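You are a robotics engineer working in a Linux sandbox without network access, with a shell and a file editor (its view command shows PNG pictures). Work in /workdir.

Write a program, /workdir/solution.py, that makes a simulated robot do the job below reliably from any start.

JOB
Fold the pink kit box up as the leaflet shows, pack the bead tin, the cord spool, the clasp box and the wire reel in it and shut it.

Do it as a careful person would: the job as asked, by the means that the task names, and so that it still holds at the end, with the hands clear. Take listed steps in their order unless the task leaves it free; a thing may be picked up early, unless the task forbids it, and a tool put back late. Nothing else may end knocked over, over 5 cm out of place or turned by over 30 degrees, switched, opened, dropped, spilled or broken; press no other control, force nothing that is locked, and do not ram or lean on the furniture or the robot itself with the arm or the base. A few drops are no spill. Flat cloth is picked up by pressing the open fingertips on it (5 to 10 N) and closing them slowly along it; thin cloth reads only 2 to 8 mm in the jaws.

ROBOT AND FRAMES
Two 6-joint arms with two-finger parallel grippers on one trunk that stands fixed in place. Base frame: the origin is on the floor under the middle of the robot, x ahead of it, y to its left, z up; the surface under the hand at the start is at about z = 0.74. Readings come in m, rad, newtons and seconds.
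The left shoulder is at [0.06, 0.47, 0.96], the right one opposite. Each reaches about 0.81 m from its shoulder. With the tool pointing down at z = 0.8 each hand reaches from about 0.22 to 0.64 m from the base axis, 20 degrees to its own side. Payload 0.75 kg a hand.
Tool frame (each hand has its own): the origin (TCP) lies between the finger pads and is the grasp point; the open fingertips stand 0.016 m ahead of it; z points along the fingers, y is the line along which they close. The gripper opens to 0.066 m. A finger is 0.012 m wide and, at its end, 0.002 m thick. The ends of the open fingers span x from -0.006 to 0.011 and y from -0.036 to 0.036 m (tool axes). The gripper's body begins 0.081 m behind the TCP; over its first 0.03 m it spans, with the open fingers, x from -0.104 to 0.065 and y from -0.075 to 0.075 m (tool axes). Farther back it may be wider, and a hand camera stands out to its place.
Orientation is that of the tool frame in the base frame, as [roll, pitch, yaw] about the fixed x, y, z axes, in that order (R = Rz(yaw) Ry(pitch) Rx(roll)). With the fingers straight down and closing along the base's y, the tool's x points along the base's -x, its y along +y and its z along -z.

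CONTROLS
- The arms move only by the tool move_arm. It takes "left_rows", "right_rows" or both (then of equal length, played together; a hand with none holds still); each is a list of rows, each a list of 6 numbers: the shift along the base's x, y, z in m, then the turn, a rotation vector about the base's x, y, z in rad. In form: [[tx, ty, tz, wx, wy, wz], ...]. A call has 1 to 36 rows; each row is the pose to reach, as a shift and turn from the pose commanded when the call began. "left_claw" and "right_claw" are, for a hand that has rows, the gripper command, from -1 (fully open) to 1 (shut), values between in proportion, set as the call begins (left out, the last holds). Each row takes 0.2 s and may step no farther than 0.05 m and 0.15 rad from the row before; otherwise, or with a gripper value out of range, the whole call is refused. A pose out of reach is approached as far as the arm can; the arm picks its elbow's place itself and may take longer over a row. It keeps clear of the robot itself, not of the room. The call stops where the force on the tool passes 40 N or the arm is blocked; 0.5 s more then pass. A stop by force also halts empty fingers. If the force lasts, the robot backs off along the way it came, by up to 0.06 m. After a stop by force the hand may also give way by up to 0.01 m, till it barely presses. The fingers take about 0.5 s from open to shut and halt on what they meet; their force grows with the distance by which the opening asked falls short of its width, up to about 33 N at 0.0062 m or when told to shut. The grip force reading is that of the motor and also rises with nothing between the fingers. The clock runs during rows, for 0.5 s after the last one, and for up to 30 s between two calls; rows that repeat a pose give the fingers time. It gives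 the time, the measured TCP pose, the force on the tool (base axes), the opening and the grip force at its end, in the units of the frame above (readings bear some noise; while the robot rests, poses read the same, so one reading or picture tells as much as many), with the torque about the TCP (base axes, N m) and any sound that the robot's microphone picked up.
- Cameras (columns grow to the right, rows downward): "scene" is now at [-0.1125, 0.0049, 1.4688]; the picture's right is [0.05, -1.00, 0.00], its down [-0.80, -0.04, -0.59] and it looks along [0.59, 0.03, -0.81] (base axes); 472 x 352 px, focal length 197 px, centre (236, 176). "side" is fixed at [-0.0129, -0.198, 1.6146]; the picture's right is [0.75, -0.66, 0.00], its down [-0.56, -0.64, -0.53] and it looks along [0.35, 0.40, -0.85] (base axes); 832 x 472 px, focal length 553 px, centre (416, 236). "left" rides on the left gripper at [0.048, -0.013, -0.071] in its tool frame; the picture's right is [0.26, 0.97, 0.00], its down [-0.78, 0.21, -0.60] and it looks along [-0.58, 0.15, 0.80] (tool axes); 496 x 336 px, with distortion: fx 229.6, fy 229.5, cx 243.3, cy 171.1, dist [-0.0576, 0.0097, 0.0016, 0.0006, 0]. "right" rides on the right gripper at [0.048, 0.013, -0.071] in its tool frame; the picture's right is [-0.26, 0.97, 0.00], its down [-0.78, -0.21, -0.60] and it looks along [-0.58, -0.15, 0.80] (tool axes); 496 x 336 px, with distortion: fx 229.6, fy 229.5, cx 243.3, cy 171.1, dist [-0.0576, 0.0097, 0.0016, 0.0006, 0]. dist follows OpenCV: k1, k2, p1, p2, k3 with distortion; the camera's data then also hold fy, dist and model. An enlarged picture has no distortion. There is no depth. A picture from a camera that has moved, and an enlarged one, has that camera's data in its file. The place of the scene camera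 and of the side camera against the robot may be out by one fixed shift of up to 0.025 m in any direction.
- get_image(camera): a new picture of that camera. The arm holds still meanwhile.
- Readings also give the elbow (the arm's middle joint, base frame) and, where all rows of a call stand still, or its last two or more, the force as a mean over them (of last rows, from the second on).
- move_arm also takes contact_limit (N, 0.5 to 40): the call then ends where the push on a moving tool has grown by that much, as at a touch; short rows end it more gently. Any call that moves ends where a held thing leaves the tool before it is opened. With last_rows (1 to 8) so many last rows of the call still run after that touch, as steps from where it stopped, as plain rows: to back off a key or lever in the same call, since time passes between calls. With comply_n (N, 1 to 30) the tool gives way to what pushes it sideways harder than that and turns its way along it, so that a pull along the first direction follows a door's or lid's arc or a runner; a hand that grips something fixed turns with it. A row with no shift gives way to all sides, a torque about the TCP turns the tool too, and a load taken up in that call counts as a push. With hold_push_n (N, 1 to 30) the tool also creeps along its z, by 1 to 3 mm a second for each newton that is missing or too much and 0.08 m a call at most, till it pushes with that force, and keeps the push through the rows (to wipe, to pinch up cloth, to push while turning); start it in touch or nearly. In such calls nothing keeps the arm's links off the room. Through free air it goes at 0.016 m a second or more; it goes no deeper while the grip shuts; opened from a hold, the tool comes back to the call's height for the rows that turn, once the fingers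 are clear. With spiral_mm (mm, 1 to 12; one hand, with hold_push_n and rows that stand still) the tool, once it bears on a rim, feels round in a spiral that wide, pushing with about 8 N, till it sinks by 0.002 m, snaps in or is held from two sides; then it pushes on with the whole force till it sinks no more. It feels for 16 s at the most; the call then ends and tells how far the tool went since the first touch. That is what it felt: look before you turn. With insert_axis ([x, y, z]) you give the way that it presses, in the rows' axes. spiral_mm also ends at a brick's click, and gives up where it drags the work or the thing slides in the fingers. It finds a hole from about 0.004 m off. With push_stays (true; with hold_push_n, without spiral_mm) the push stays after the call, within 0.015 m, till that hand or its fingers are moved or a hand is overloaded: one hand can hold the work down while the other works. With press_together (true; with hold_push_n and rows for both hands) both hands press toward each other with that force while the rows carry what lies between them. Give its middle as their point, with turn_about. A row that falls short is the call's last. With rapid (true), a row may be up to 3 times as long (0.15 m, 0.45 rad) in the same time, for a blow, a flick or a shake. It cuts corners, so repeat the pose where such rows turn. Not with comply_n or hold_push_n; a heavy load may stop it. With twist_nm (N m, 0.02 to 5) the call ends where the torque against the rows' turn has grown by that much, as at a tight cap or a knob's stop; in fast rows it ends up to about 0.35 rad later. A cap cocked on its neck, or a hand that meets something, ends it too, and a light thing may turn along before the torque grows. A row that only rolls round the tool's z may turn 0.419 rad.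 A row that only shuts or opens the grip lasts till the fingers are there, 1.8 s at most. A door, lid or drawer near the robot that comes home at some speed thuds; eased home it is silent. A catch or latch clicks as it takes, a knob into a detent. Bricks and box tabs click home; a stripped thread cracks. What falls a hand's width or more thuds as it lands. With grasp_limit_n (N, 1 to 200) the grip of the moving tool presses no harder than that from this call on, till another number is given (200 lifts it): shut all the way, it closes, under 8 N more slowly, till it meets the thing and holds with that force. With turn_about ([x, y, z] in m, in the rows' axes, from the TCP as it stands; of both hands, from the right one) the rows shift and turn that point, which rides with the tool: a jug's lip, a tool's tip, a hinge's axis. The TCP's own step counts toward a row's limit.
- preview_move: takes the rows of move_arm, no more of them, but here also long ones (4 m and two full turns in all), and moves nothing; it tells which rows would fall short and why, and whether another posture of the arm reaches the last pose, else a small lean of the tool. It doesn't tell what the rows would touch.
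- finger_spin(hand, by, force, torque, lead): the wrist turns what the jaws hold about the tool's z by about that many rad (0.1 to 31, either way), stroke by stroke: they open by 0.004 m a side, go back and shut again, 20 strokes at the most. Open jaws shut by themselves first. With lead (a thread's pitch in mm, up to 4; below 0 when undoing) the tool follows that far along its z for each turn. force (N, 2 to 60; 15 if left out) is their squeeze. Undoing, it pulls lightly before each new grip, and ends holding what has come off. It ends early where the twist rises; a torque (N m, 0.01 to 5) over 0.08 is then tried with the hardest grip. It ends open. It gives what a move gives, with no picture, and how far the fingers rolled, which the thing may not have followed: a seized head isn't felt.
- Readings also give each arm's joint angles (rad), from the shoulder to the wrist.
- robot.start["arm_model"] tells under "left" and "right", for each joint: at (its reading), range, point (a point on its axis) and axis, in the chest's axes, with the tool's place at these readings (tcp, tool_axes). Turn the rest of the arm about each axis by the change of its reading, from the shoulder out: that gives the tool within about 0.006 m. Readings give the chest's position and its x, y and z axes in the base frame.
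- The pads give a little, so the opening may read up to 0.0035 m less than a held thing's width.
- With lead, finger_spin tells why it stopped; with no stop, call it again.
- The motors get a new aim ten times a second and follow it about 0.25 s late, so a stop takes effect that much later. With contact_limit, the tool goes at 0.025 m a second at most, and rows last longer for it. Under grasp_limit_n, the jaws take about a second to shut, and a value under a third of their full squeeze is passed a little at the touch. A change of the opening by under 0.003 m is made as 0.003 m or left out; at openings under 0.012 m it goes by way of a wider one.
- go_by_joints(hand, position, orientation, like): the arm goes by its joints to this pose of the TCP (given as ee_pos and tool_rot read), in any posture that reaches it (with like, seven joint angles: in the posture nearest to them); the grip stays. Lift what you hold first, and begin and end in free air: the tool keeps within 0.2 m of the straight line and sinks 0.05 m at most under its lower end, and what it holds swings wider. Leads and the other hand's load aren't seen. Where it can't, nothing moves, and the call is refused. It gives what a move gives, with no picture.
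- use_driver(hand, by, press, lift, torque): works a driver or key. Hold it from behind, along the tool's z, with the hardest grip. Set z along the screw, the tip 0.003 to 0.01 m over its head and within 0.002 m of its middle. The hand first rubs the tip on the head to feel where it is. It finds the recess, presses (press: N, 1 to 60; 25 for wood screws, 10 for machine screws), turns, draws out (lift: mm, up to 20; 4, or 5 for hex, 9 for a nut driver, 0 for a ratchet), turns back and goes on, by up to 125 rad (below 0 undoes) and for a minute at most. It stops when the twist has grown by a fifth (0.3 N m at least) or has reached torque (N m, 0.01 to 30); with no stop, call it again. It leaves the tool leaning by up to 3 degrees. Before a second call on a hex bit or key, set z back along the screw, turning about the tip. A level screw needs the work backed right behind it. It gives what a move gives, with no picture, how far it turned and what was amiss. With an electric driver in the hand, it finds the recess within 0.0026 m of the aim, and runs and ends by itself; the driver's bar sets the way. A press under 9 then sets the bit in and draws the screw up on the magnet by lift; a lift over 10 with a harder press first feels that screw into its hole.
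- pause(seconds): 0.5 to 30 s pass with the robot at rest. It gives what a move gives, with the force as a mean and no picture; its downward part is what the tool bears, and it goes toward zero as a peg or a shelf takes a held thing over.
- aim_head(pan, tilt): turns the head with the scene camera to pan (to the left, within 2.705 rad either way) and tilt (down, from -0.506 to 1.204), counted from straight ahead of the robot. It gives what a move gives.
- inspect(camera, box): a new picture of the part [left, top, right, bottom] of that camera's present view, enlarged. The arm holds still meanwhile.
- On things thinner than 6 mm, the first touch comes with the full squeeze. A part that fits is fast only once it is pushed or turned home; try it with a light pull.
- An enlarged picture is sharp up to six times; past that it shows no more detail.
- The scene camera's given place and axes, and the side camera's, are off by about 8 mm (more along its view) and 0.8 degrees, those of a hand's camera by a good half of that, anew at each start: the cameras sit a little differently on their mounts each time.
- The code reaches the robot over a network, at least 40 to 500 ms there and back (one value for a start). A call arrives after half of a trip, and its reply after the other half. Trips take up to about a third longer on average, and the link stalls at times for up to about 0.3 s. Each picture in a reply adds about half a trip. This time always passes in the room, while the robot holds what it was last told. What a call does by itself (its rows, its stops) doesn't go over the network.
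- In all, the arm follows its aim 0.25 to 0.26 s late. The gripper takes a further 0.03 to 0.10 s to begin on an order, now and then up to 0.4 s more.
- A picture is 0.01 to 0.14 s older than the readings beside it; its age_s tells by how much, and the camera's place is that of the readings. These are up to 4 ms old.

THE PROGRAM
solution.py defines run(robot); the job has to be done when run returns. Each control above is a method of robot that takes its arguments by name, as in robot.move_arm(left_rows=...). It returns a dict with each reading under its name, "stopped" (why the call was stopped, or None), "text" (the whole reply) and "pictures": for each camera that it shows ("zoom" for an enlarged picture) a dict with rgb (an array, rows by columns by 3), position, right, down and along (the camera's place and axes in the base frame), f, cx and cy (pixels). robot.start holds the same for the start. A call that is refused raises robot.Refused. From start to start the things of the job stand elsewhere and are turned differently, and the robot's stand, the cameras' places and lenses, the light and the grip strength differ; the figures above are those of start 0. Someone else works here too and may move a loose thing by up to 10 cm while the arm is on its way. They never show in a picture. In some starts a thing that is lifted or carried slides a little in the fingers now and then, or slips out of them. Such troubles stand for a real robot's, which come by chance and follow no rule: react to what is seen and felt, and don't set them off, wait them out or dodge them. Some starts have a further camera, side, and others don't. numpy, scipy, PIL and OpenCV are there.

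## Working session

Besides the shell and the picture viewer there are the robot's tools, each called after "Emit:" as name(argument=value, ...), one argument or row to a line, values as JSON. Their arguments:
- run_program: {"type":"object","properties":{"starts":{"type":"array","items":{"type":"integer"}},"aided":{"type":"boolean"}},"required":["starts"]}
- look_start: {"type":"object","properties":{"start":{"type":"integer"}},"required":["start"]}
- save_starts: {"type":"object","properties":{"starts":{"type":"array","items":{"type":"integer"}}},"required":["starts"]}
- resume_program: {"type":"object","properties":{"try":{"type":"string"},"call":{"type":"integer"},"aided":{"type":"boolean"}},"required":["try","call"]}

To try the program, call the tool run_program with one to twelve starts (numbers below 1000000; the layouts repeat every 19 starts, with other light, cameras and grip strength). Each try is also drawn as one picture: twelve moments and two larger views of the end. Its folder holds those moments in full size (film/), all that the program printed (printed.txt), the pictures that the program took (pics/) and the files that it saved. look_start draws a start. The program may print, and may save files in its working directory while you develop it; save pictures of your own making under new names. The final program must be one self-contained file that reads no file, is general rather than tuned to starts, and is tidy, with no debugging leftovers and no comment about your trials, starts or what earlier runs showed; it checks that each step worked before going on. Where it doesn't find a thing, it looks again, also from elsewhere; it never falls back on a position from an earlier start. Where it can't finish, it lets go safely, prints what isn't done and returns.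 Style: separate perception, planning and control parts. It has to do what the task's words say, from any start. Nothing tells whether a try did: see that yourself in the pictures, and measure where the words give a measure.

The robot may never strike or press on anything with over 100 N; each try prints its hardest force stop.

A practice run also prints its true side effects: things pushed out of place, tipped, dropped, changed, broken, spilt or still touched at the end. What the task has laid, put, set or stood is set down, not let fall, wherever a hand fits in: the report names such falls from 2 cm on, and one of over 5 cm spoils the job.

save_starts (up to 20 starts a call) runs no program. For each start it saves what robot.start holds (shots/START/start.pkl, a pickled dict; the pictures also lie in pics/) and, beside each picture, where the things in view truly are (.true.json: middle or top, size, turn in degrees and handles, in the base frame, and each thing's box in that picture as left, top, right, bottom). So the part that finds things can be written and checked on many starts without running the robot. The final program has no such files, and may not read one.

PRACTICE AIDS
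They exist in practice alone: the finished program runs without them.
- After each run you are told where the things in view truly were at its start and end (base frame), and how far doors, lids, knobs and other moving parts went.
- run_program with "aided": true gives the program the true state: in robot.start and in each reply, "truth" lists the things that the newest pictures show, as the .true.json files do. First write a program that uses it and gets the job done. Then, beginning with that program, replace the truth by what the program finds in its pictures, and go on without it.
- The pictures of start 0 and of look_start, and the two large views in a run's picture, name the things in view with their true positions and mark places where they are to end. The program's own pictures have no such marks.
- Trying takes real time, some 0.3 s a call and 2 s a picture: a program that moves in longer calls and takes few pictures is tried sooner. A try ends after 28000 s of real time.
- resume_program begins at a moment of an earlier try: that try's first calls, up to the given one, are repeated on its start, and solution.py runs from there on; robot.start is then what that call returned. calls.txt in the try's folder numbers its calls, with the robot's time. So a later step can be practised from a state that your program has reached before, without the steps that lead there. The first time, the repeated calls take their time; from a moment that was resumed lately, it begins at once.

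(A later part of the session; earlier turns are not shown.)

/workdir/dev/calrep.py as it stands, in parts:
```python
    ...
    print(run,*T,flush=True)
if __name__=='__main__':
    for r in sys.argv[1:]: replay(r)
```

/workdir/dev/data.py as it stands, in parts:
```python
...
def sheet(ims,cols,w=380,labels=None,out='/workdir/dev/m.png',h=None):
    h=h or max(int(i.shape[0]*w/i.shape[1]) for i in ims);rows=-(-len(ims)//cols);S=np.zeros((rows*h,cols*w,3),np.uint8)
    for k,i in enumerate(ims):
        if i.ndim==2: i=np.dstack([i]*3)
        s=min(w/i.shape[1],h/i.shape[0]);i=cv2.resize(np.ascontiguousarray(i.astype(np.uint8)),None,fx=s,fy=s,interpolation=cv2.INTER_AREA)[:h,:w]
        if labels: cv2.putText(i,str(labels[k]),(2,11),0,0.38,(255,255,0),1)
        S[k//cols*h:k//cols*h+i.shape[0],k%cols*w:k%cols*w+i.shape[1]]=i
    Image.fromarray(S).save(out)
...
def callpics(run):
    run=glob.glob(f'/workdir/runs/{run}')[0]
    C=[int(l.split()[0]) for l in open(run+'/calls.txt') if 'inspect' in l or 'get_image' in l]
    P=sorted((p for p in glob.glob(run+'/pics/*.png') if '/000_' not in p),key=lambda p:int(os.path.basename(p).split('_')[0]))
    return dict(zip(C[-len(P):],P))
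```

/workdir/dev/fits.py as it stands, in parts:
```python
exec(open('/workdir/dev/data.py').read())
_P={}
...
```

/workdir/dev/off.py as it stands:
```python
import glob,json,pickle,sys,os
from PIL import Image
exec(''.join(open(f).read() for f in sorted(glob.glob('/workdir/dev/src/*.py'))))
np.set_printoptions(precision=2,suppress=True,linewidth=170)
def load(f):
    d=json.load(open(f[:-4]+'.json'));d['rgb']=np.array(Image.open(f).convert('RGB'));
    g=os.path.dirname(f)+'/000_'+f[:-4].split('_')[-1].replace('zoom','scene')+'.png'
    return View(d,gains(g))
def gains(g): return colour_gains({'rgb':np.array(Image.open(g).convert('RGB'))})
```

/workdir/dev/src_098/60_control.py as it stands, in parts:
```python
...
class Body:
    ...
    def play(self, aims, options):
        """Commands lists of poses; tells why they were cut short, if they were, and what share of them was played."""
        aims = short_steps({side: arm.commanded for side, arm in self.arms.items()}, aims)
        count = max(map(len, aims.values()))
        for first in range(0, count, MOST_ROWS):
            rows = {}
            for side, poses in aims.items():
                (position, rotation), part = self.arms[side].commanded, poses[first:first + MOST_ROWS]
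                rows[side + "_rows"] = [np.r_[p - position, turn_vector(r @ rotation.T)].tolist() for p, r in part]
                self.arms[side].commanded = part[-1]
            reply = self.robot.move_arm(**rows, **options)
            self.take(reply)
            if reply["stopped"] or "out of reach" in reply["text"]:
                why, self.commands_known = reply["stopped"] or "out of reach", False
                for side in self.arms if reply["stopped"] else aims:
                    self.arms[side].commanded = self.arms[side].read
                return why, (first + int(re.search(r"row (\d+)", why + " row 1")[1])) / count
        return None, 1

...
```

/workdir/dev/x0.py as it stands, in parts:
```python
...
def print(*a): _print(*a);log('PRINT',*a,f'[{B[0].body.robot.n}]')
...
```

View /workdir/dev/m.png

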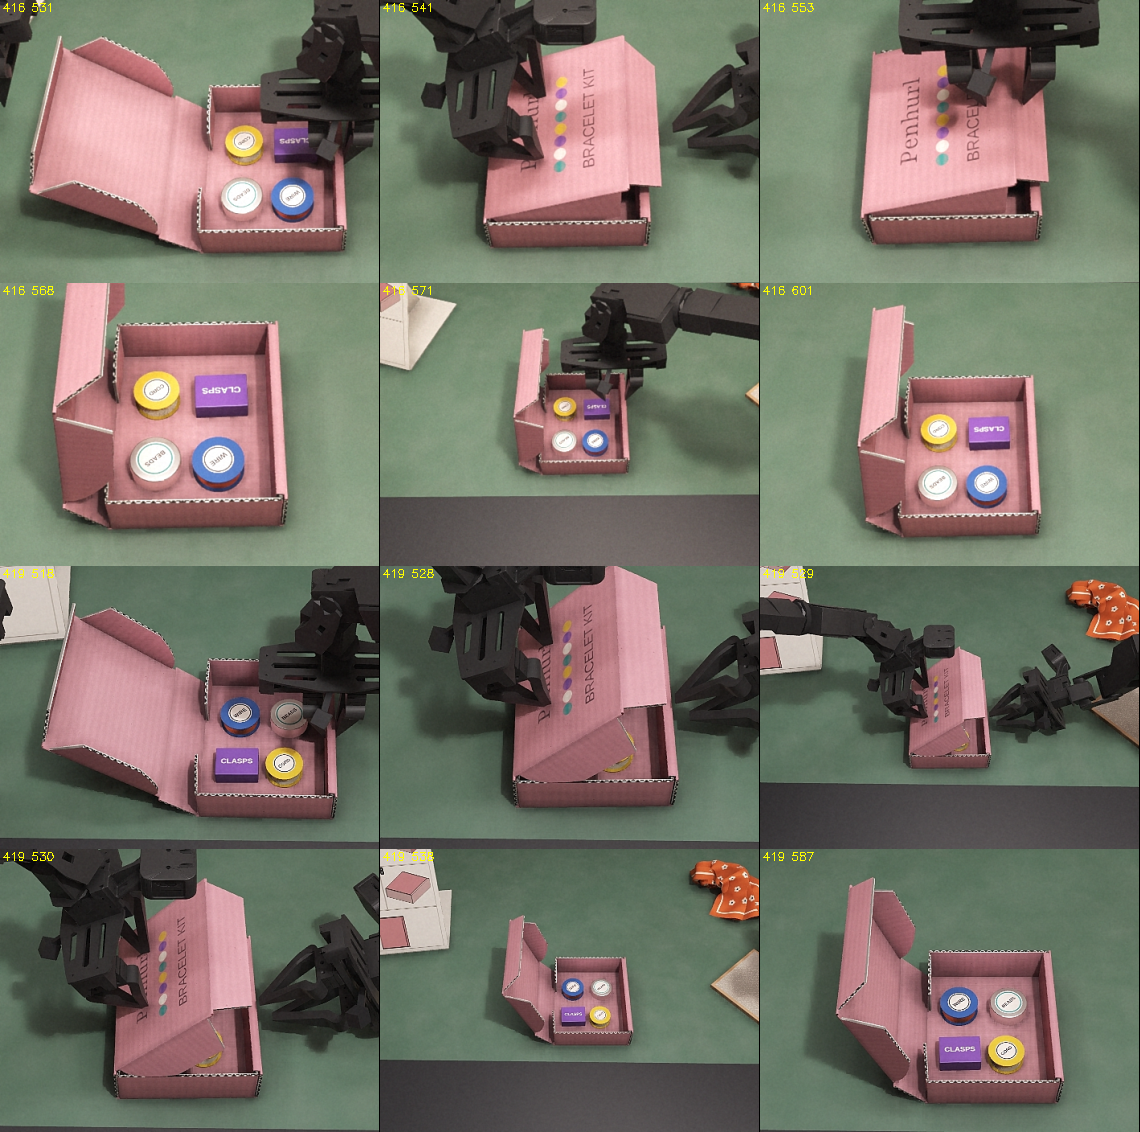

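```bash
cd /workdir; cat dev/src/30_box.py dev/src/50_plan.py
```

```text
# ======================================================================== the box's model
# The box's frame lies in the middle of its floor, half way up the card: x to the lid, y to the left.

CARD = 2.8 * MM
FLOOR = TABLE + CARD
BOARD_HALF, BOARD_TOP = 75 * MM, TABLE + 10 * MM
GOODS = {"bead tin": (44, 44), "cord spool": (40, 40), "clasp box": (46, 34), "wire reel": (44, 44)}  # mm
GOODS_HEIGHT = 18 * MM
FAR_END = 290  # mm
SLOTS = [(29, 33), (29, -33), (-24, 33), (-24, -33)]  # mm
Place = namedtuple("Place", "xy yaw foot", defaults=(TABLE,))
Panel = namedtuple("Panel", "parent pivot outward corners")


def both_halves(half):
    return half + [(x, -y) for x, y in reversed(half)]


def die_cut():
    """The panels of the blank, parents first, from their flat outlines in millimetres."""
    cut = {"floor": (None, (0, 0), (1, 0), both_halves([(-71.6, 86.5), (71.6, 86.5)])),
           "front wall": ("floor", (-71.6, 0), (-1, 0), both_halves([(-118.7, 88.2), (-71.6, 88.2)])),
           "wall top": ("front wall", (-118.7, 0), (-1, 0), both_halves([(-125.2, 84), (-118.7, 84.2)])),
           "inner wall": ("wall top", (-125.2, 0), (-1, 0), both_halves([(-172.2, 81.2), (-125.2, 84)])),
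           "back wall": ("floor", (71.6, 0), (1, 0), both_halves([(71.6, 86.5), (118.4, 86.5)])),
           "lid": ("back wall", (118.4, 0), (1, 0), both_halves([(118.4, 82.8), (251.5, 82.8)])),
           "lid flap": ("lid", (251.5, 0), (1, 0), both_halves([(251.5, 77.8), (291.6, 65.4)]))}
    for side, s in SIDES.items():
        for name, parent, pivot, outward, corners in (
                ("side", "floor", (0, 86.5), (0, 1), [(-69.4, 86.5), (-69.4, 133.6), (69.4, 133.6), (69.4, 86.5)]),
                ("front ear", side + " side", (-68.1, 111), (-1, 0),
                 [(-129.3, 90.1), (-129.3, 122.2), (-109.2, 132), (-68.1, 132), (-68.1, 90.1)]),
                ("back ear", side + " side", (68.1, 111), (1, 0),
                 [(68.1, 90), (68.1, 132), (104.2, 132), (123.4, 122), (123.4, 90)]),
                ("lid wing", "lid", (185, 82.2), (0, 1),
                 [(126.1, 82.2), (127.7, 90), (133, 98), (142, 106), (153, 113), (168.4, 121), (231.1, 121),
                  (246.3, 82.2)])):
            cut[f"{side} {name}"] = (parent, (pivot[0], s * pivot[1]), (outward[0], s * outward[1]),
                                     [(x, s * y) for x, y in corners][::s])
    return {name: Panel(parent, np.append(pivot, 0) * MM, np.append(outward, 0.0),
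                        np.pad(np.array(corners, float), ((0, 0), (0, 1))) * MM)
            for name, (parent, pivot, outward, corners) in cut.items()}


PANELS = die_cut()
OUTLINE = MM * np.array(both_halves([
    (-172.2, 30.3), (-175.2, 32), (-175.2, 63.5), (-172.2, 65), (-172.2, 81.2), (-120.3, 84.2), (-120.3, 90.1),
    (-129.3, 90.1), (-129.3, 122.2), (-109.2, 132), (-69.4, 132), (-69.4, 133.6), (69.4, 133.6), (69.4, 132),
    (104.2, 132), (123.4, 122), (123.4, 90), (120.1, 90), (120.1, 82.8), (126.1, 82.8), (127.7, 90), (133, 98),
    (142, 106), (153, 113), (168.4, 121), (231.1, 121), (246.1, 82.8), (253.1, 82.8), (253.1, 77.3),
    (291.6, 65.4)]))


class Box:
    """Where the box lies and how far each crease is folded."""

    def __init__(self, x, y, yaw, angles=None):
        self.x, self.y, self.yaw = x, y, yaw
        self.angles = {name: 0.0 for name in PANELS} | dict(angles or {})
        self.axes = turn(EZ * yaw)
        self.origin = np.array([x, y, TABLE + CARD / 2])
        self.placed = {"floor": (self.axes, self.origin)}

    def folded(self, angles):
        return Box(self.x, self.y, self.yaw, self.angles | angles)

    def placement(self, name):
        """Rotation and shift that carry a panel from its flat place to its place in the room."""
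        if name not in self.placed:
            panel = PANELS[name]
            rotation, shift = self.placement(panel.parent)
            fold = turn(np.array([panel.outward[1], -panel.outward[0], 0]) * self.angles[name])
            self.placed[name] = rotation @ fold, shift + rotation @ (panel.pivot - fold @ panel.pivot)
        return self.placed[name]

    def on(self, name, flat):
        """Place in the room of points of a panel, given in the flat blank's frame."""
        rotation, shift = self.placement(name)
        return np.asarray(flat) @ rotation.T + shift

    def at(self, x, y, height):
        """Place in the room of a point given in millimetres, its height counted from the table."""
        return self.origin + self.axes @ [x * MM, y * MM, height * MM - CARD / 2]

    def local(self, point):
        """The reverse of at."""
        return ((point - self.origin) @ self.axes + EZ * CARD / 2) / MM

    def distance(self, other):
        """How far the flat blank's corners lie at most from those of another."""
        flat = np.pad(OUTLINE, ((0, 0), (0, 1)))
        return np.linalg.norm(self.on("floor", flat) - other.on("floor", flat), axis=1).max()


# ======================================================================== planning

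Way = namedtuple("Way", "tip rotation force", defaults=(np.zeros(3),))
OPEN, SHUT = 66 * MM, 0.0
FENCE_GAP, GRASP_ROOM = 31 * MM, 18 * MM
CREASE_SPRING = 0.55  # N m for each radian of a first fold and each metre of crease
KEPT = 0.58  # share of a fold that stays when the card is let go


def lean(box, tilt=0, toward=0, spin=180):
    """Tool axes from degrees in the box's frame: the azimuth of the tool's x, then the fingers' tilt and its way."""
    hinge = np.array([np.sin(toward * DEG), -np.cos(toward * DEG), 0])
    return box.axes @ turn(hinge * tilt * DEG) @ turn(EZ * (spin + 180) * DEG) @ DOWN


def shifted(way, shift):
    return Way(way.tip + shift, way.rotation)


def swung(way, centre, vector):
    """A pose turned about a point."""
    rotation = turn(vector)
    return way._replace(tip=centre + rotation @ (way.tip - centre), rotation=rotation @ way.rotation)


def reaching(model, tip, least=0):
    """The most upright pose at a point that the arm reaches with ease, or None."""
    heading = np.arctan2(*(tip - model.shoulder)[1::-1])
    for tilt in range(least, 41, 5):
        rotation = turn(EZ * heading) @ turn(-EY * tilt * DEG) @ turn(-EZ * heading) @ DOWN
        q = model.solve(tip, rotation)
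        if comfortable(q) and q[2] > 0.8:
            return Way(tip, rotation)
    return None


def easier(model, way):
    """Of a pose and its twin with the fingers swapped, the one that rolls the wrist less."""
    return min((way, way._replace(rotation=way.rotation @ turn(EZ * np.pi))),
               key=lambda twin: abs(model.solve(*twin[:2])[5]))


def board_push(model, board, goal):
    """Start and end of a push with open fingers on an edge, or astride a corner, of the goods board.

    A push goes nearly square to the edge or along the diagonal, so it may be the first of two legs.
    """
    shift = goal - board.xy
    heading = np.arctan2(shift[1], shift[0])
    eighth = round((heading - board.yaw) / (45 * DEG))
    facing = board.yaw + eighth * 45 * DEG
    forward, course, second = (turn(EZ * angle)[:, 0] for angle in (
        facing, np.clip(heading, facing - 0.2, facing + 0.2), facing + np.copysign(0.65, heading - facing)))
    length = np.linalg.solve(np.column_stack([course, second])[:2], shift)[0]
    behind = (BOARD_HALF * np.sqrt(2) - OPEN / 2 if eighth % 2 else BOARD_HALF) + 6.5 * MM
    tip = np.append(board.xy, TABLE) - behind * forward
    slope = 0.22 if np.linalg.norm((tip - model.shoulder)[:2]) > 0.54 else 0
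    touch = easier(model, Way(tip, tool_frame(-EZ - slope * forward, forward)))
    return shifted(touch, -0.012 * forward), shifted(touch, length * course)


class Stroke:
    """The arc on which a fingertip pushes a panel round its crease.

    Each key holds an angle of the crease, the spot on the flat blank that the fingertip follows there
    (millimetres) and the hand's lean (degrees). Of open fingers, the lower one pushes.
    """

    def __init__(self, box, panel, keys, gap=SHUT):
        self.box, self.name, self.panel = box, panel, PANELS[panel]
        self.keys, self.gap = np.array(keys, float), gap
        lower = -np.sign(lean(box, *self.keys[0, 3:])[2, 1])
        self.points = finger_points(gap, [lower] if gap else [1, -1])
        self.blade = EY * lower * gap / 2
        self.along = np.cross(EZ, self.panel.outward)
        spot = np.append(self.keys[-1, 1:3], 0) * MM
        self.face = next(panel.corners for panel in PANELS.values() if within(panel.corners, spot[None]))
        self.radius = (spot - self.panel.pivot) @ self.panel.outward
        self.spring = (CREASE_SPRING * np.ptp(self.panel.corners @ self.along)
                       / np.ptp(self.panel.corners @ self.panel.outward))

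    def way(self, angle, push=0.0):
        x, y, *hand = (np.interp(angle / DEG, self.keys[:, 0], column) for column in self.keys[:, 1:].T)
        box, rotation = self.box.folded({self.name: angle}), lean(self.box, *hand)
        return Way(box.on(self.name, [x * MM, y * MM, 0]) - rotation @ self.blade, rotation,
                   push * box.placement(self.name)[0][:, 2])

    def arc(self, start, end, push=0.0):
        """Way points between two angles. A panel that was folded before is met lower down and pushed by degrees."""
        count, rest, ways = int(abs(end - start) * self.radius / (6 * MM)) + 1, self.box.angles[self.name], []
        for angle in np.linspace(start, end, count + 1)[1:]:
            share = ramp(angle, rest, rest / KEPT) if 45 * DEG < rest < end else 1
            way = self.way(angle, push * share)
            ways.append(way._replace(tip=way.tip - 4 * MM * (1 - share) * EZ))
        return ways

    def pushed(self, way):
        """The angle to which the fingers push the panel in a pose."""
        rotation, shift = self.box.placement(self.panel.parent)
        local = (way.tip + self.points @ way.rotation.T - shift) @ rotation - self.panel.pivot
        out, up = local @ self.panel.outward, local[:, 2]
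        radius = np.hypot(out, up)
        flat = self.panel.pivot + np.outer(local @ self.along, self.along) + np.outer(radius, self.panel.outward)
        touching = within(self.face, flat)
        touching[0] = True
        angles = wrap(np.arctan2(up, out) - np.pi / 2) + np.pi / 2 + CARD / 2 / radius
        return angles[touching].max()

    def angle_for(self, wanted):
        """How far round its arc the fingertip has to go to push the panel to an angle."""
        angle = wanted
        for _ in range(12):
            angle += 0.6 * (wanted - self.pushed(self.way(angle)))
        return angle


def roll_way(box, wall, roll, gap):
    """Pose in which the right hand's far finger pushes the front wall and its inner wall to angles in degrees."""
    folded = box.folded({"front wall": wall * DEG, "wall top": min(0.7 * roll, 90) * DEG,
                         "inner wall": max(0.3 * roll, roll - 90) * DEG})
    touch = folded.on("inner wall", MM * np.array([-156, -30, -1.4]))
    behind = 18 * MM * max(0, np.sin((115 - wall - roll) * DEG)) + 1.8 * MM + gap / 2
    push = np.interp(roll, (0, 15, 35, 60), (2, 5.5, 5.5, 4)) * folded.placement("inner wall")[0][:, 2]
    return Way(touch - behind * box.axes[:, 0], lean(box, spin=270), push)


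def front_grip(box, y, spin, height=24):
    return Way(box.at(-68.3, y, height), lean(box, spin=spin))


def fence_way(box, tilt, x=-73, height=32):
    """Pose with the right hand's lower fingertip on the front wall and its upper one over that wall."""
    rotation = lean(box, tilt, 0, 90)
    return Way(box.at(x, 0, height) + rotation[:, 1] * FENCE_GAP / 2, rotation)


def swing_way(box, back, lid, push=0):
    """Pose in which two fingertips push the back wall and the lid from behind to angles in degrees."""
    x, tilt = (np.interp(back + lid, (45, 66, 88, 135, 156), values)
               for values in ((226, 222, 188, 182, 172), (46, 42, 38, 30, 24)))
    folded = box.folded({"back wall": back * DEG, "lid": lid * DEG})
    behind = 1.4 + 5.5 * abs(np.sin((back + lid + tilt) * DEG))
    return Way(folded.on("lid", MM * np.array([x, 0, -behind])), lean(box, tilt, 180, 0),
               push * folded.placement("lid")[0][:, 2])


def tuck_way(box, lid, flap, push=0, off=1.4):
    """Pose with the right hand's lower fingertip on the flap and its upper one over the lid; angles in degrees."""
    folded = box.folded({"back wall": 90 * DEG, "lid": lid * DEG, "lid flap": flap * DEG})
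    rotation = lean(box, 45, 0, 90)
    return Way(folded.on("lid flap", MM * np.array([279, 0, -off])) + rotation[:, 1] * FENCE_GAP / 2, rotation,
               push * box.axes[:, 0])


def lid_press_way(box):
    return Way(box.at(-52, 0, 50), lean(box, 2, 180, 90))


def slab_points(place, length, width, height):
    """Points all over the top of a flat thing; one that is as wide as long and small counts as round."""
    x, y = (grid.ravel() for grid in np.meshgrid(*(np.linspace(-size / 2, size / 2, int(size / 0.004))
                                                   for size in (length, width))))
    keep = np.hypot(x, y) <= (length / 2 + MM if length == width < 0.1 else 1)
    return np.column_stack([x, y, 0 * x])[keep] @ turn(EZ * place.yaw).T + [*place.xy, place.foot + height]


def box_points(box):
    """Points all over the panels, but for the floor."""
    flat = np.pad(np.mgrid[-0.175:0.295:0.004, -0.135:0.135:0.004].reshape(2, -1).T, ((0, 0), (0, 1)))
    return np.vstack([box.on(name, flat[within(panel.corners, flat)])
                      for name, panel in PANELS.items() if panel.parent])


def plan_grasp(model, name, goods, board, box):
    """The pose in which to take a good with most room for the fingers, and its width between them."""
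    good, (length, width) = goods[name], MM * np.array(GOODS[name])
    near = [slab_points(place, *MM * np.array(GOODS[other]), GOODS_HEIGHT)
            for other, place in goods.items() if other != name] + [box_points(box)]
    if good.foot < BOARD_TOP:
        near.append(slab_points(board, 2 * BOARD_HALF, 2 * BOARD_HALF, BOARD_TOP - TABLE))
    obstacles, upright = cKDTree(np.vstack(near)), reaching(model, np.append(good.xy, good.foot + 3 * MM))
    require(upright, f"the {name} is out of reach")
    if length == width:
        turns = [(box.yaw + angle * DEG, width) for angle in range(-90, 90, 15)]
    else:
        turns = [(wrap(2 * good.yaw + k * np.pi) / 2, size) for k, size in enumerate((width, length))]
    grasps = []
    for angle, size in turns:
        way = Way(upright.tip, upright.rotation @ turn(-EZ * angle))
        room = obstacles.query(way.tip + finger_points(size + GRASP_ROOM, [1, -1]) @ way.rotation.T)[0].min()
        grasps.append((min(room, 9 * MM) - abs(angle) * MM - 0.2 * size, way, size))
    return max(grasps, key=lambda grasp: grasp[0])[1:]


def slot_distances(box, goods):
    """For each good, how far it lies from each of the slots in the box."""
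    return {name: np.array([np.linalg.norm(good.xy - box.at(*slot, 0)[:2]) for slot in SLOTS])
            for name, good in goods.items()}


def line(model, start, end, step=0.03, turn_step=0.11):
    """Way points on a straight line; the tool turns as it would if the joints went straight there."""
    a, b = model.solve(*start[:2]), model.solve(*end[:2])
    swing = turn_vector(end.rotation @ start.rotation.T)
    count = max(1, int(np.ceil(np.linalg.norm(end.tip - start.tip) / step - 1e-6)))
    while True:
        shares = np.arange(count + 1) / count
        if np.linalg.norm(swing) < 0.6:
            rotations = [turn(swing * s) @ start.rotation for s in shares]
        else:
            rotations = [model.tip_pose(a + (b - a) * s)[1] for s in shares]
        if all(np.linalg.norm(turn_vector(r @ before.T)) <= turn_step for before, r in zip(rotations, rotations[1:])):
            return [Way(start.tip + (end.tip - start.tip) * s, r, start.force + (end.force - start.force) * s)
                    for s, r in zip(shares[1:], rotations[1:])]
        count += 1 + count // 6


def comfortable(q):
    """Whether joint angles keep clear of their stops, a straight elbow and a straight wrist."""
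    return 0.55 < q[2] < 2.9 and q[1] < 1.19 and abs(q[3]) < 2.6 and 0.3 < q[4] < 2.12 and abs(q[5]) < 2.9


def survey_poses(model, box, others, count, random):
    """Varied hand poses, clear of other things, from which the hand's camera sees much of the flat blank's outline."""
    rim = box.on("floor", np.pad(OUTLINE_POINTS.data[::40], ((0, 0), (0, 1))))
    poses = []
    for _ in range(20000):
        tip = box.at(random.uniform(-120, 140), random.uniform(-140, 140), random.uniform(70, 150))
        heading = np.arctan2(*(tip - model.shoulder)[1::-1])
        rotation = (turn(EZ * heading) @ turn([random.uniform(-0.6, 0.6), random.uniform(-0.8, 0.3), 0])
                    @ turn(EZ * random.uniform(-2.4, 2.4)) @ DOWN)
        q = model.solve(tip, rotation)
        palm = (tip - 0.13 * rotation[:, 2])[:2]
        if (not comfortable(q) or q[2] < 0.7 or abs(q[3]) > 1.4 or q[4] < 0.5 or palm[0] < 0.3
                or (np.linalg.norm(others - palm, axis=1) < 0.16).any()):
            continue
        rays = (rim - tip) @ rotation - [0.045, 0, -0.087]
        ahead, aside = np.arctan2(-rays[:, 0], rays[:, 2]), np.arctan2(rays[:, 1], np.hypot(rays[:, 0], rays[:, 2]))
        in_view = (ahead > 0.1) & (ahead < 1.2) & (np.abs(aside) < np.where(ahead < 0.45, 0.7, 0.3))
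        if in_view.mean() > 0.3:
            poses.append((q, Way(tip, rotation)))
            if len(poses) == 12 * count:
                break
    chosen = poses[:1]
    while len(chosen) < min(count, len(poses)):
        chosen.append(max(poses, key=lambda pose: min(
            np.linalg.norm((pose[0] - q) * [4, 2, 1.5, 1, 1, 0.6]) for q, _ in chosen)))
    return [way for _, way in sorted(chosen, key=lambda pose: pose[0][5] + pose[0][3])]
```

```bash
cd /workdir; cat dev/src/75_fold.py
```

```text
# ======================================================================== the job: folding
# Folded card springs back to a little over half of its angle, so most creases are pushed far past square.

BLADE_GAP, BLADE_TILT = 56 * MM, 50
BLADE_SPINS = {"left": -8, "right": 180}
LIFTING_GRIPS = {side: (10 * sign, 90 * sign) for side, sign in SIDES.items()}
# An ear is first pushed low and near its end, where it folds sooner than its side wall tips.
EAR_KEYS = {"front": [(30, -118, 100, 20, -100, -90), (70, -113, 106, 20, -65, -160), (100, -111, 110, 23, -25, -180)],
            "back": [(35, 115, 100, 28, -85, 90), (110, 111, 110, 20, -125, 90)]}
TABS = 2
TRAY = {"front wall": 89.5, "wall top": 80, "inner wall": 99, "left side": 89, "right side": 89,
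        "left front ear": 90, "right front ear": 90}


def lift_by_ear(bench, side):
    """Raises the flat box by the edges of a front ear, about which it may turn; gives the pose in which to let go."""
    body, x, rise = bench.body, -127.5, 40
    way = Way(bench.box.at(x, 109.7 * SIDES[side], 0), lean(bench.box))
    body.hover(side, way, 42 * MM)
    bench.check_box()
    aim = body.line_up(side, shifted(way, 0.006 * EZ))
    body.go(side, shifted(aim, -0.007 * EZ), step=0.002)
    require(28 * MM < body.grip(side, SHUT, 10) < 39 * MM, "the ear was missed")
    body.go(side, shifted(way, rise * MM * EZ), step=0.005, carrying=True)
    bench.see_box(pitch=rise / (FAR_END - x))
    return shifted(way, 0.010 * EZ)


def lift_by_side(bench, side, x, rise, place):
    """Brings the box to a place by a standing side wall and raises its front; gives the pose in which to let go."""
    body, box, sign = bench.body, bench.box, SIDES[side]

    def grip(box):
        return Way(box.on(side + " side", MM * np.array([x, 110 * sign, 0])),
                   lean(box, 90 - bench.angle(side + " side"), -90 * sign))

    def lifted(box, share):
        rolled = swung(grip(box), box.at(x, 86.5 * sign, 0), -sign * 3 * DEG * box.axes[:, 0])
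        return swung(rolled, box.at(FAR_END, 0, 0), share * rise / ((FAR_END - x) * MM) * box.axes[:, 1])
    above = shifted(grip(box), -0.035 * grip(box).rotation[:, 2])
    body.hover(side, above, 24 * MM)
    bench.check_box()
    body.go(side, above, grip(box), step=0.012)
    require(body.grip(side, SHUT, 20) > MM, "the side wall was missed")
    bench.box = bench.box_at(*place)
    body.go(side, lifted(box, 0.2), lifted(bench.box, 1), step=0.005)
    return lifted(bench.box, 0.25)


def take_box(bench, side, way):
    """Grips the tray's double front wall."""
    bench.body.hover(side, way, 24 * MM)
    bench.check_box()
    bench.body.go(side, way, step=0.012)
    require(5 * MM < bench.body.grip(side, SHUT, 25) < 14 * MM, "the front wall was missed")


def carry_by_front(bench, side, place):
    take_box(bench, side, front_grip(bench.box, *LIFTING_GRIPS[side]))
    box = bench.box = bench.box_at(*place)
    way = front_grip(box, *LIFTING_GRIPS[side])
    raised = swung(shifted(way, 0.010 * EZ), box.at(-73, 0, 10), -4 * DEG * box.axes[:, 1])
    bench.body.go(side, shifted(bench.body.arms[side].target, 0.006 * EZ), raised, step=0.008)
    return swung(way, box.at(-73, 0, 0), -2 * DEG * box.axes[:, 1])


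def lift_by_front(bench, side, place):
    """Brings the tray to a place and raises the lid off the table; gives the pose in which to let go.

    Where the hand does not reach the tray, the other one first brings it nearer.
    """
    body, other = bench.body, OTHER[side]
    if not comfortable(body.arms[side].model.solve(*front_grip(bench.box, *LIFTING_GRIPS[side], 75)[:2])):
        set_down(body, other, carry_by_front(bench, other, NEAR))
        body.park(other)
        bench.see_box()
    return carry_by_front(bench, side, place)


def set_down(body, side, release):
    body.go(side, release, step=0.006)
    body.grip(side, max(body.arms[side].gap + 7 * MM, 20 * MM))
    body.go(side, shifted(release, -0.04 * release.rotation[:, 2]), step=0.012)


def hold_down(bench, side, x, y, hand, gap=SHUT, force=20):
    """Leans on a spot of the box, which may lie tilted on the other hand's fingertip; hand is as lean takes it."""
    bench.body.hover(side, Way(bench.box.at(x, y, 3), lean(bench.box, *hand)), gap)
    before = bench.box
    bench.see_box(least=0.35)
    require(np.linalg.norm(bench.box.at(x, y, 0) - before.at(x, y, 0)) < 0.02, "the box has moved")
    bench.body.press({side: Way(bench.box.at(x, y, 3), lean(bench.box, *hand))}, force)


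def get_under(bench, side, panel, keys, lift, hold):
    """Slides a fingertip under a panel; the other hand raises the box for that if need be, and then holds it down.

    Gives the stroke, and the angle on it at which the fingertip is.
    """
    body, helper = bench.body, OTHER[side]
    start = max(0, bench.box.angles[panel] - 25 * DEG)
    release = None if start else lift()
    stroke = Stroke(bench.box, panel, keys, BLADE_GAP)
    under = shifted(stroke.way(start), 5 * MM * EZ)
    before = shifted(under, 0.03 * SIDES[side] * bench.box.axes[:, 1])
    body.hover(side, before, BLADE_GAP)
    body.go(side, shifted(before, 0.012 * EZ))
    require(start or body.arms[helper].gap > MM, "the box slipped")
    body.go(side, before, under, step=0.006)
    if release:
        require(body.arms[helper].gap > MM, "the box slipped")
        set_down(body, helper, release)
        bench.expect({panel: 7 * MM / stroke.radius / DEG})
    hold_down(bench, helper, *hold)
    bench.see_box(panel)
    stroke = Stroke(bench.box, panel, keys, BLADE_GAP)
    require(np.linalg.norm((stroke.way(start).tip - under.tip)[:2]) < 0.02, "the box has moved")
    return stroke, start + 6 * MM / stroke.radius


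def crease(bench, side, stroke, start, angle, most):
    """Pushes a panel round to an angle with up to most newtons, lets the crease set and backs off."""
    body, arm = bench.body, bench.body.arms[side]
    end, push = stroke.angle_for(angle), stroke.spring * angle
    bench.expect({stroke.name: KEPT * angle / DEG})
    body.follow({side: stroke.arc(start, end, push)})
    for _ in range(7):
        lack = angle - stroke.pushed(arm.pose)
        if lack < 2 * DEG or push >= most:
            break
        q, aim = arm.drive(stroke.way(end, 1))
        give = stroke.way(end, 1).force @ arm.model.tip_jacobian(q) @ aim
        push = min(push + min(lack * stroke.radius / give, 6), most)
        body.follow({side: [stroke.way(end, push)]})
    body.wait(5)
    body.follow({side: [arm.target._replace(force=arm.target.force * share) for share in (0.6, 0.3)]
                 + stroke.arc(end, stroke.angle_for(0.45 * angle) - 5 * DEG)})


def raise_wall(bench, wall, keys, lift, hold, angle):
    """Folds the front or back wall up by the panel beyond it, which stays in line with it."""
    body = bench.body
    stroke, start = get_under(bench, "right", wall, keys, lift, hold)
    bench.expect({wall: angle / 2 / DEG})
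    body.follow({"right": stroke.arc(start, angle, 2)})
    body.wait(4)
    body.follow({"right": stroke.arc(angle, 42 * DEG)})
    body.go("right", shifted(body.arms["right"].target, -0.07 * bench.box.axes[:, 1]), PARK["right"])
    body.unpress("left")
    body.park("left")


def stands(bench, panel, least):
    bench.see_box(panel)
    return bench.angle(panel) > least


def fold_side(bench, side):
    body, helper, sign = bench.body, OTHER[side], SIDES[side]
    slide_tray(bench, TRAY_PLACES[side])
    if bench.angle(helper + " side") < 30:
        lift = partial(lift_by_ear, bench, helper)
    else:
        lift = partial(lift_by_side, bench, helper, -52, 44 * MM, TRAY_PLACES[side])
    keys = [(angle, -5, y * sign, BLADE_TILT, -90 * sign, BLADE_SPINS[side]) for angle, y in ((55, 120), (70, 125.5))]
    crease(bench, side, *get_under(bench, side, side + " side", keys, lift, (0, -5 * sign, (30, 90 * sign))),
           147 * DEG, 26)
    bench.expect({f"{side} {end} ear": -14 for end in ("front", "back")})
    body.go(side, body.raised(side, 0.09))
    body.unpress(helper)
    body.park()


def open_ears(bench, side):
    """Looks at a standing side's ears; gives those that are not folded in."""
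    bench.see_box(side + " side")
    bench.see_ears(side)
    return [ear for ear in (side + " back ear", side + " front ear") if bench.angle(ear) < 65]


def fold_ears(bench, side):
    body, helper, sign = bench.body, OTHER[side], SIDES[side]
    slide_tray(bench, TRAY_PLACES[side])
    ears = open_ears(bench, side)
    hold_down(bench, helper, 0, -22 * sign, (30, 90 * sign))
    for ear in ears:
        bench.see_box(side + " side")
        yielding = bench.box.folded({side + " side": bench.box.angles[side + " side"] - 11 * DEG})
        stroke = Stroke(yielding, ear, np.array(EAR_KEYS[ear.split()[1]]) * [1, 1, sign, 1, sign, sign])
        start = stroke.angle_for(yielding.angles[ear]) - 10 * DEG
        body.hover(side, stroke.way(start), SHUT)
        body.go(side, stroke.way(start), step=0.012)
        crease(bench, side, stroke, start, 138 * DEG, 6)
        body.go(side, body.raised(side))
    body.unpress(helper)
    body.park()


def raise_front(bench):
    slide_tray(bench, FRONT_PLACE, 0.045)
    keys = [(angle, -156, -66, BLADE_TILT, toward, toward + 90) for angle, toward in ((0, 115), (23, 92))]
    raise_wall(bench, "front wall", keys, partial(lift_by_side, bench, "left", -42, 28 * MM, FRONT_PLACE),
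               (14, 18, (30, -130), SHUT, 24), 88 * DEG)


def square_sides(bench):
    """Pushes both side walls upright, so that they stop the front wall before it can lever the ears in."""
    def ways(y):
        return {side: [Way(bench.box.at(0, y * sign, 37), lean(bench.box, 30, -90 * sign))]
                for side, sign in SIDES.items()}
    body = bench.body
    above = {side: [shifted(way, 0.04 * EZ)] for side, (way,) in ways(112).items()}
    body.go_both(above, gap=SHUT)
    bench.check_box()
    body.go_both(ways(112), step=0.014)
    body.go_both(ways(84), step=0.004)
    body.wait(3)
    body.go_both(ways(105), step=0.007)
    body.park("right")


def lock_wall(body, box):
    """Pinches the inner wall to the front wall and rocks it till its tabs click, with new, lower grips if need be."""
    def pinch(height, tilt=0):
        return Way(box.at(-67.5, -30, height), lean(box, tilt, 0, 270))
    body.clicks = 0
    for attempt, height in enumerate((15, 9, 9, 9, 9)):
        if attempt:
            body.grip("right", body.arms["right"].gap + 8 * MM)
            body.go("right", pinch(height - 1), step=0.003)
        body.grip("right", SHUT)
        body.go("right", *(pinch(height, tilt) for tilt in (3, 6, 9, 9, 6, 3, 0, -4, -4, 0) * 2))
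        if body.clicks >= TABS:
            break
    body.grip("right", 24 * MM)


def roll_front(bench):
    """Rolls the inner wall over the ears with the right hand's far finger, and locks it."""
    body, arm = bench.body, bench.body.arms["right"]
    require(bench.angle("wall top") < 30, "the rolled front wall has sprung back")
    slide_tray(bench, FRONT_PLACE, 0.045)
    square_sides(bench)
    hold_down(bench, "left", 14, 12, (30, -130), SHUT, 24)
    bench.see_box("front wall", "left side", "right side")
    box, start, gap = bench.box, bench.angle("front wall"), 43 * MM
    before = shifted(roll_way(box, start, 0, SHUT), -0.008 * box.axes[:, 0])
    body.hover("right", before, SHUT, 0.115)
    body.go("right", before, step=0.012)
    body.follow({"right": [roll_way(box, wall, 0, SHUT) for wall in np.linspace(start, 78, 8)]})
    body.go("right", roll_way(box, 78, 0, gap), step=0.008, gap=gap)
    bench.expect(TRAY)
    body.follow({"right": [roll_way(box, min(angle, 91), max(angle - 91, 0), gap) for angle in range(81, 212, 5)]})
    require(arm.pose.tip[2] - arm.target.tip[2] < 14 * MM, "the inner wall does not go down")
    for roll, gap in ((140, 33 * MM), (160, 23 * MM)):
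        body.go("right", roll_way(box, 91, roll, gap), step=0.004, gap=gap)
    body.go("right", Way(box.at(-63, -30, 14), arm.target.rotation), step=0.003)
    lock_wall(body, box)
    body.park("right")
    body.unpress("left")
    body.park("left")


def is_locked(bench):
    bench.see_box()
    return bench.angle("wall top") > 30 and bench.body.clicks >= TABS


def fold_on_lid(bench, side, panel, keys, angle, place, hold):
    body, helper, sign = bench.body, OTHER[side], SIDES[side]
    x, y, tilt, toward = hold
    crease(bench, side, *get_under(bench, side, panel, keys, partial(lift_by_front, bench, helper, place),
                                   (x, y, (tilt, toward, toward + 180), 50 * MM)), angle, 20)
    body.go(side, shifted(body.arms[side].target, 0.035 * sign * bench.box.axes[:, 1]), step=0.012)
    body.go(side, body.raised(side, 0.09))
    body.unpress(helper)
    body.park()


def fold_flap(bench):
    """The flap is left well short of square, so that its spring holds the shut lid."""
    keys = [(angle, x, -54, BLADE_TILT, 112, 202) for angle, x in ((20, 281), (60, 283))]
    fold_on_lid(bench, "right", "lid flap", keys, 98 * DEG, FLAP_PLACE, (185, -10, 36, -35))


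def fold_wing(bench, side):
    sign = SIDES[side]
    keys = [(angle, 197, y * sign, BLADE_TILT, -90 * sign, BLADE_SPINS[side]) for angle, y in ((55, 108), (70, 113.5))]
    fold_on_lid(bench, side, side + " lid wing", keys, 150 * DEG, WING_PLACES[side], (178, -12 * sign, 30, 90 * sign))


def raise_back(bench):
    """Turns the lid up like a page, so that the back wall folds up with it."""
    keys = [(angle, 160, -69, BLADE_TILT, 90, spin) for angle, spin in ((10, 180), (85, 265))]
    raise_wall(bench, "back wall", keys, partial(lift_by_front, bench, "left", PACKING_PLACE),
               (-8, 5, (20, -90, 90), 50 * MM), 90 * DEG)
```

```bash
cd /workdir; cat dev/data.py | head -60; cat > dev/shutpics.py <<'E'
exec(open('/workdir/dev/data.py').read())
import re
def shut_calls(run):
    L=[l.split() for l in open(f'/workdir/runs/{run}/calls.txt') if l[0].isdigit()]
    s=''.join({'move_arm':'m','inspect':'i','pause':'p'}.get(l[3],'x') for l in L)
    m=list(re.finditer('immmmmm(i+)m{9,10}(i+)',s))[-1]
    a=m.end(1);b=m.end(2)
    c=s.find('i',b)+1
    return [int(L[k-1][0]) for k in (a,b,c)]
if __name__=='__main__':
    which=int(sys.argv[1]);w=int(sys.argv[2]);ims=[];Ls=[]
    for run in sys.argv[3:]:
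        run=os.path.basename(run)
        try: c=shut_calls(run)
        except Exception as e: print(run,e);continue
        P=callpics(run)
        ims.append(np.array(Image.open(P[c[which]]).convert('RGB')));Ls.append(run[-3:]+' %d'%c[which])
    sheet(ims,1140//w,w,Ls)
E
python3 dev/shutpics.py 2 285 runs/098_start41[0-8] runs/092_start40[0-2]
```

```text
exec(open('/workdir/dev/off.py').read())
def _b(o):
    if isinstance(o,dict):
        if '__cls__' in o: d=o['d'];return Box(d['x'],d['y'],d['yaw'],d['angles'])
        if '__nt__' in o: return globals()[o['__nt__']](*[_b(v) for v in o['v']])
        return {k:_b(v) for k,v in o.items()}
    if type(o) in(list,tuple): return type(o)(_b(v) for v in o)
    return o
def mkview(d):
    v=object.__new__(View);v.__dict__.update(d);return v
def rec(f):
    d=pickle.load(open(f,'rb'));d['view']=v=mkview(d['view'])
    if v.rgb.dtype==np.uint8: v.rgb=v.rgb.astype(np.float32)*gains(os.path.dirname(f)+'/pics/000_%s.png'%('right' if d['kind']=='below' else 'scene'))
    for k in('gauge','box','prior'):
        if k in d: d[k]=_b(d[k])
    d['f']=f.split('/')[-2][:3]+'s'+f.split('/')[-2].split('start')[1]+'/'+f.split('seen_')[1][:3];return d
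def recs(kind,runs='*'): return [rec(f) for f in sorted(glob.glob(f'/workdir/runs/{runs}/seen_*_{kind}.pkl'))]
def mine(d,p):
    t,m=d['gauge'];return m.at(*t.local(np.array(p,float)))
def sheet(ims,cols,w=380,labels=None,out='/workdir/dev/m.png',h=None):
    h=h or max(int(i.shape[0]*w/i.shape[1]) for i in ims);rows=-(-len(ims)//cols);S=np.zeros((rows*h,cols*w,3),np.uint8)
    for k,i in enumerate(ims):
        if i.ndim==2: i=np.dstack([i]*3)
        s=min(w/i.shape[1],h/i.shape[0]);i=cv2.resize(np.ascontiguousarray(i.astype(np.uint8)),None,fx=s,fy=s,interpolation=cv2.INTER_AREA)[:h,:w]
        if labels: cv2.putText(i,str(labels[k]),(2,11),0,0.38,(255,255,0),1)
        S[k//cols*h:k//cols*h+i.shape[0],k%cols*w:k%cols*w+i.shape[1]]=i
    Image.fromarray(S).save(out)
STARTS=list(range(19))+list(range(100,140))
def truth(s):
    d={}
    for f in glob.glob(f'/workdir/shots/{s}/pics/*.true.json'):
        T=json.load(open(f));T=T if isinstance(T,list) else T.get('things',T)
        d|={t['name']:t for t in T}
    return d
def shot(s,c='scene'): return load(f'/workdir/shots/{s}/pics/000_{c}.png')
def overlay(v,b,k=3):
    im=cv2.resize(np.clip(v.rgb,0,255).astype(np.uint8),None,fx=k,fy=k,interpolation=cv2.INTER_CUBIC)
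    for n,s in SLABS.items(): cv2.polylines(im,[cv2.convexHull(np.int32(np.round(v.project(b.on(n,s))*k-.5)))],True,(0,0,255),1)
    return im
def callpics(run):
    run=glob.glob(f'/workdir/runs/{run}')[0]
    C=[int(l.split()[0]) for l in open(run+'/calls.txt') if 'inspect' in l or 'get_image' in l]
    P=sorted((p for p in glob.glob(run+'/pics/*.png') if '/000_' not in p),key=lambda p:int(os.path.basename(p).split('_')[0]))
    return dict(zip(C[-len(P):],P))
```

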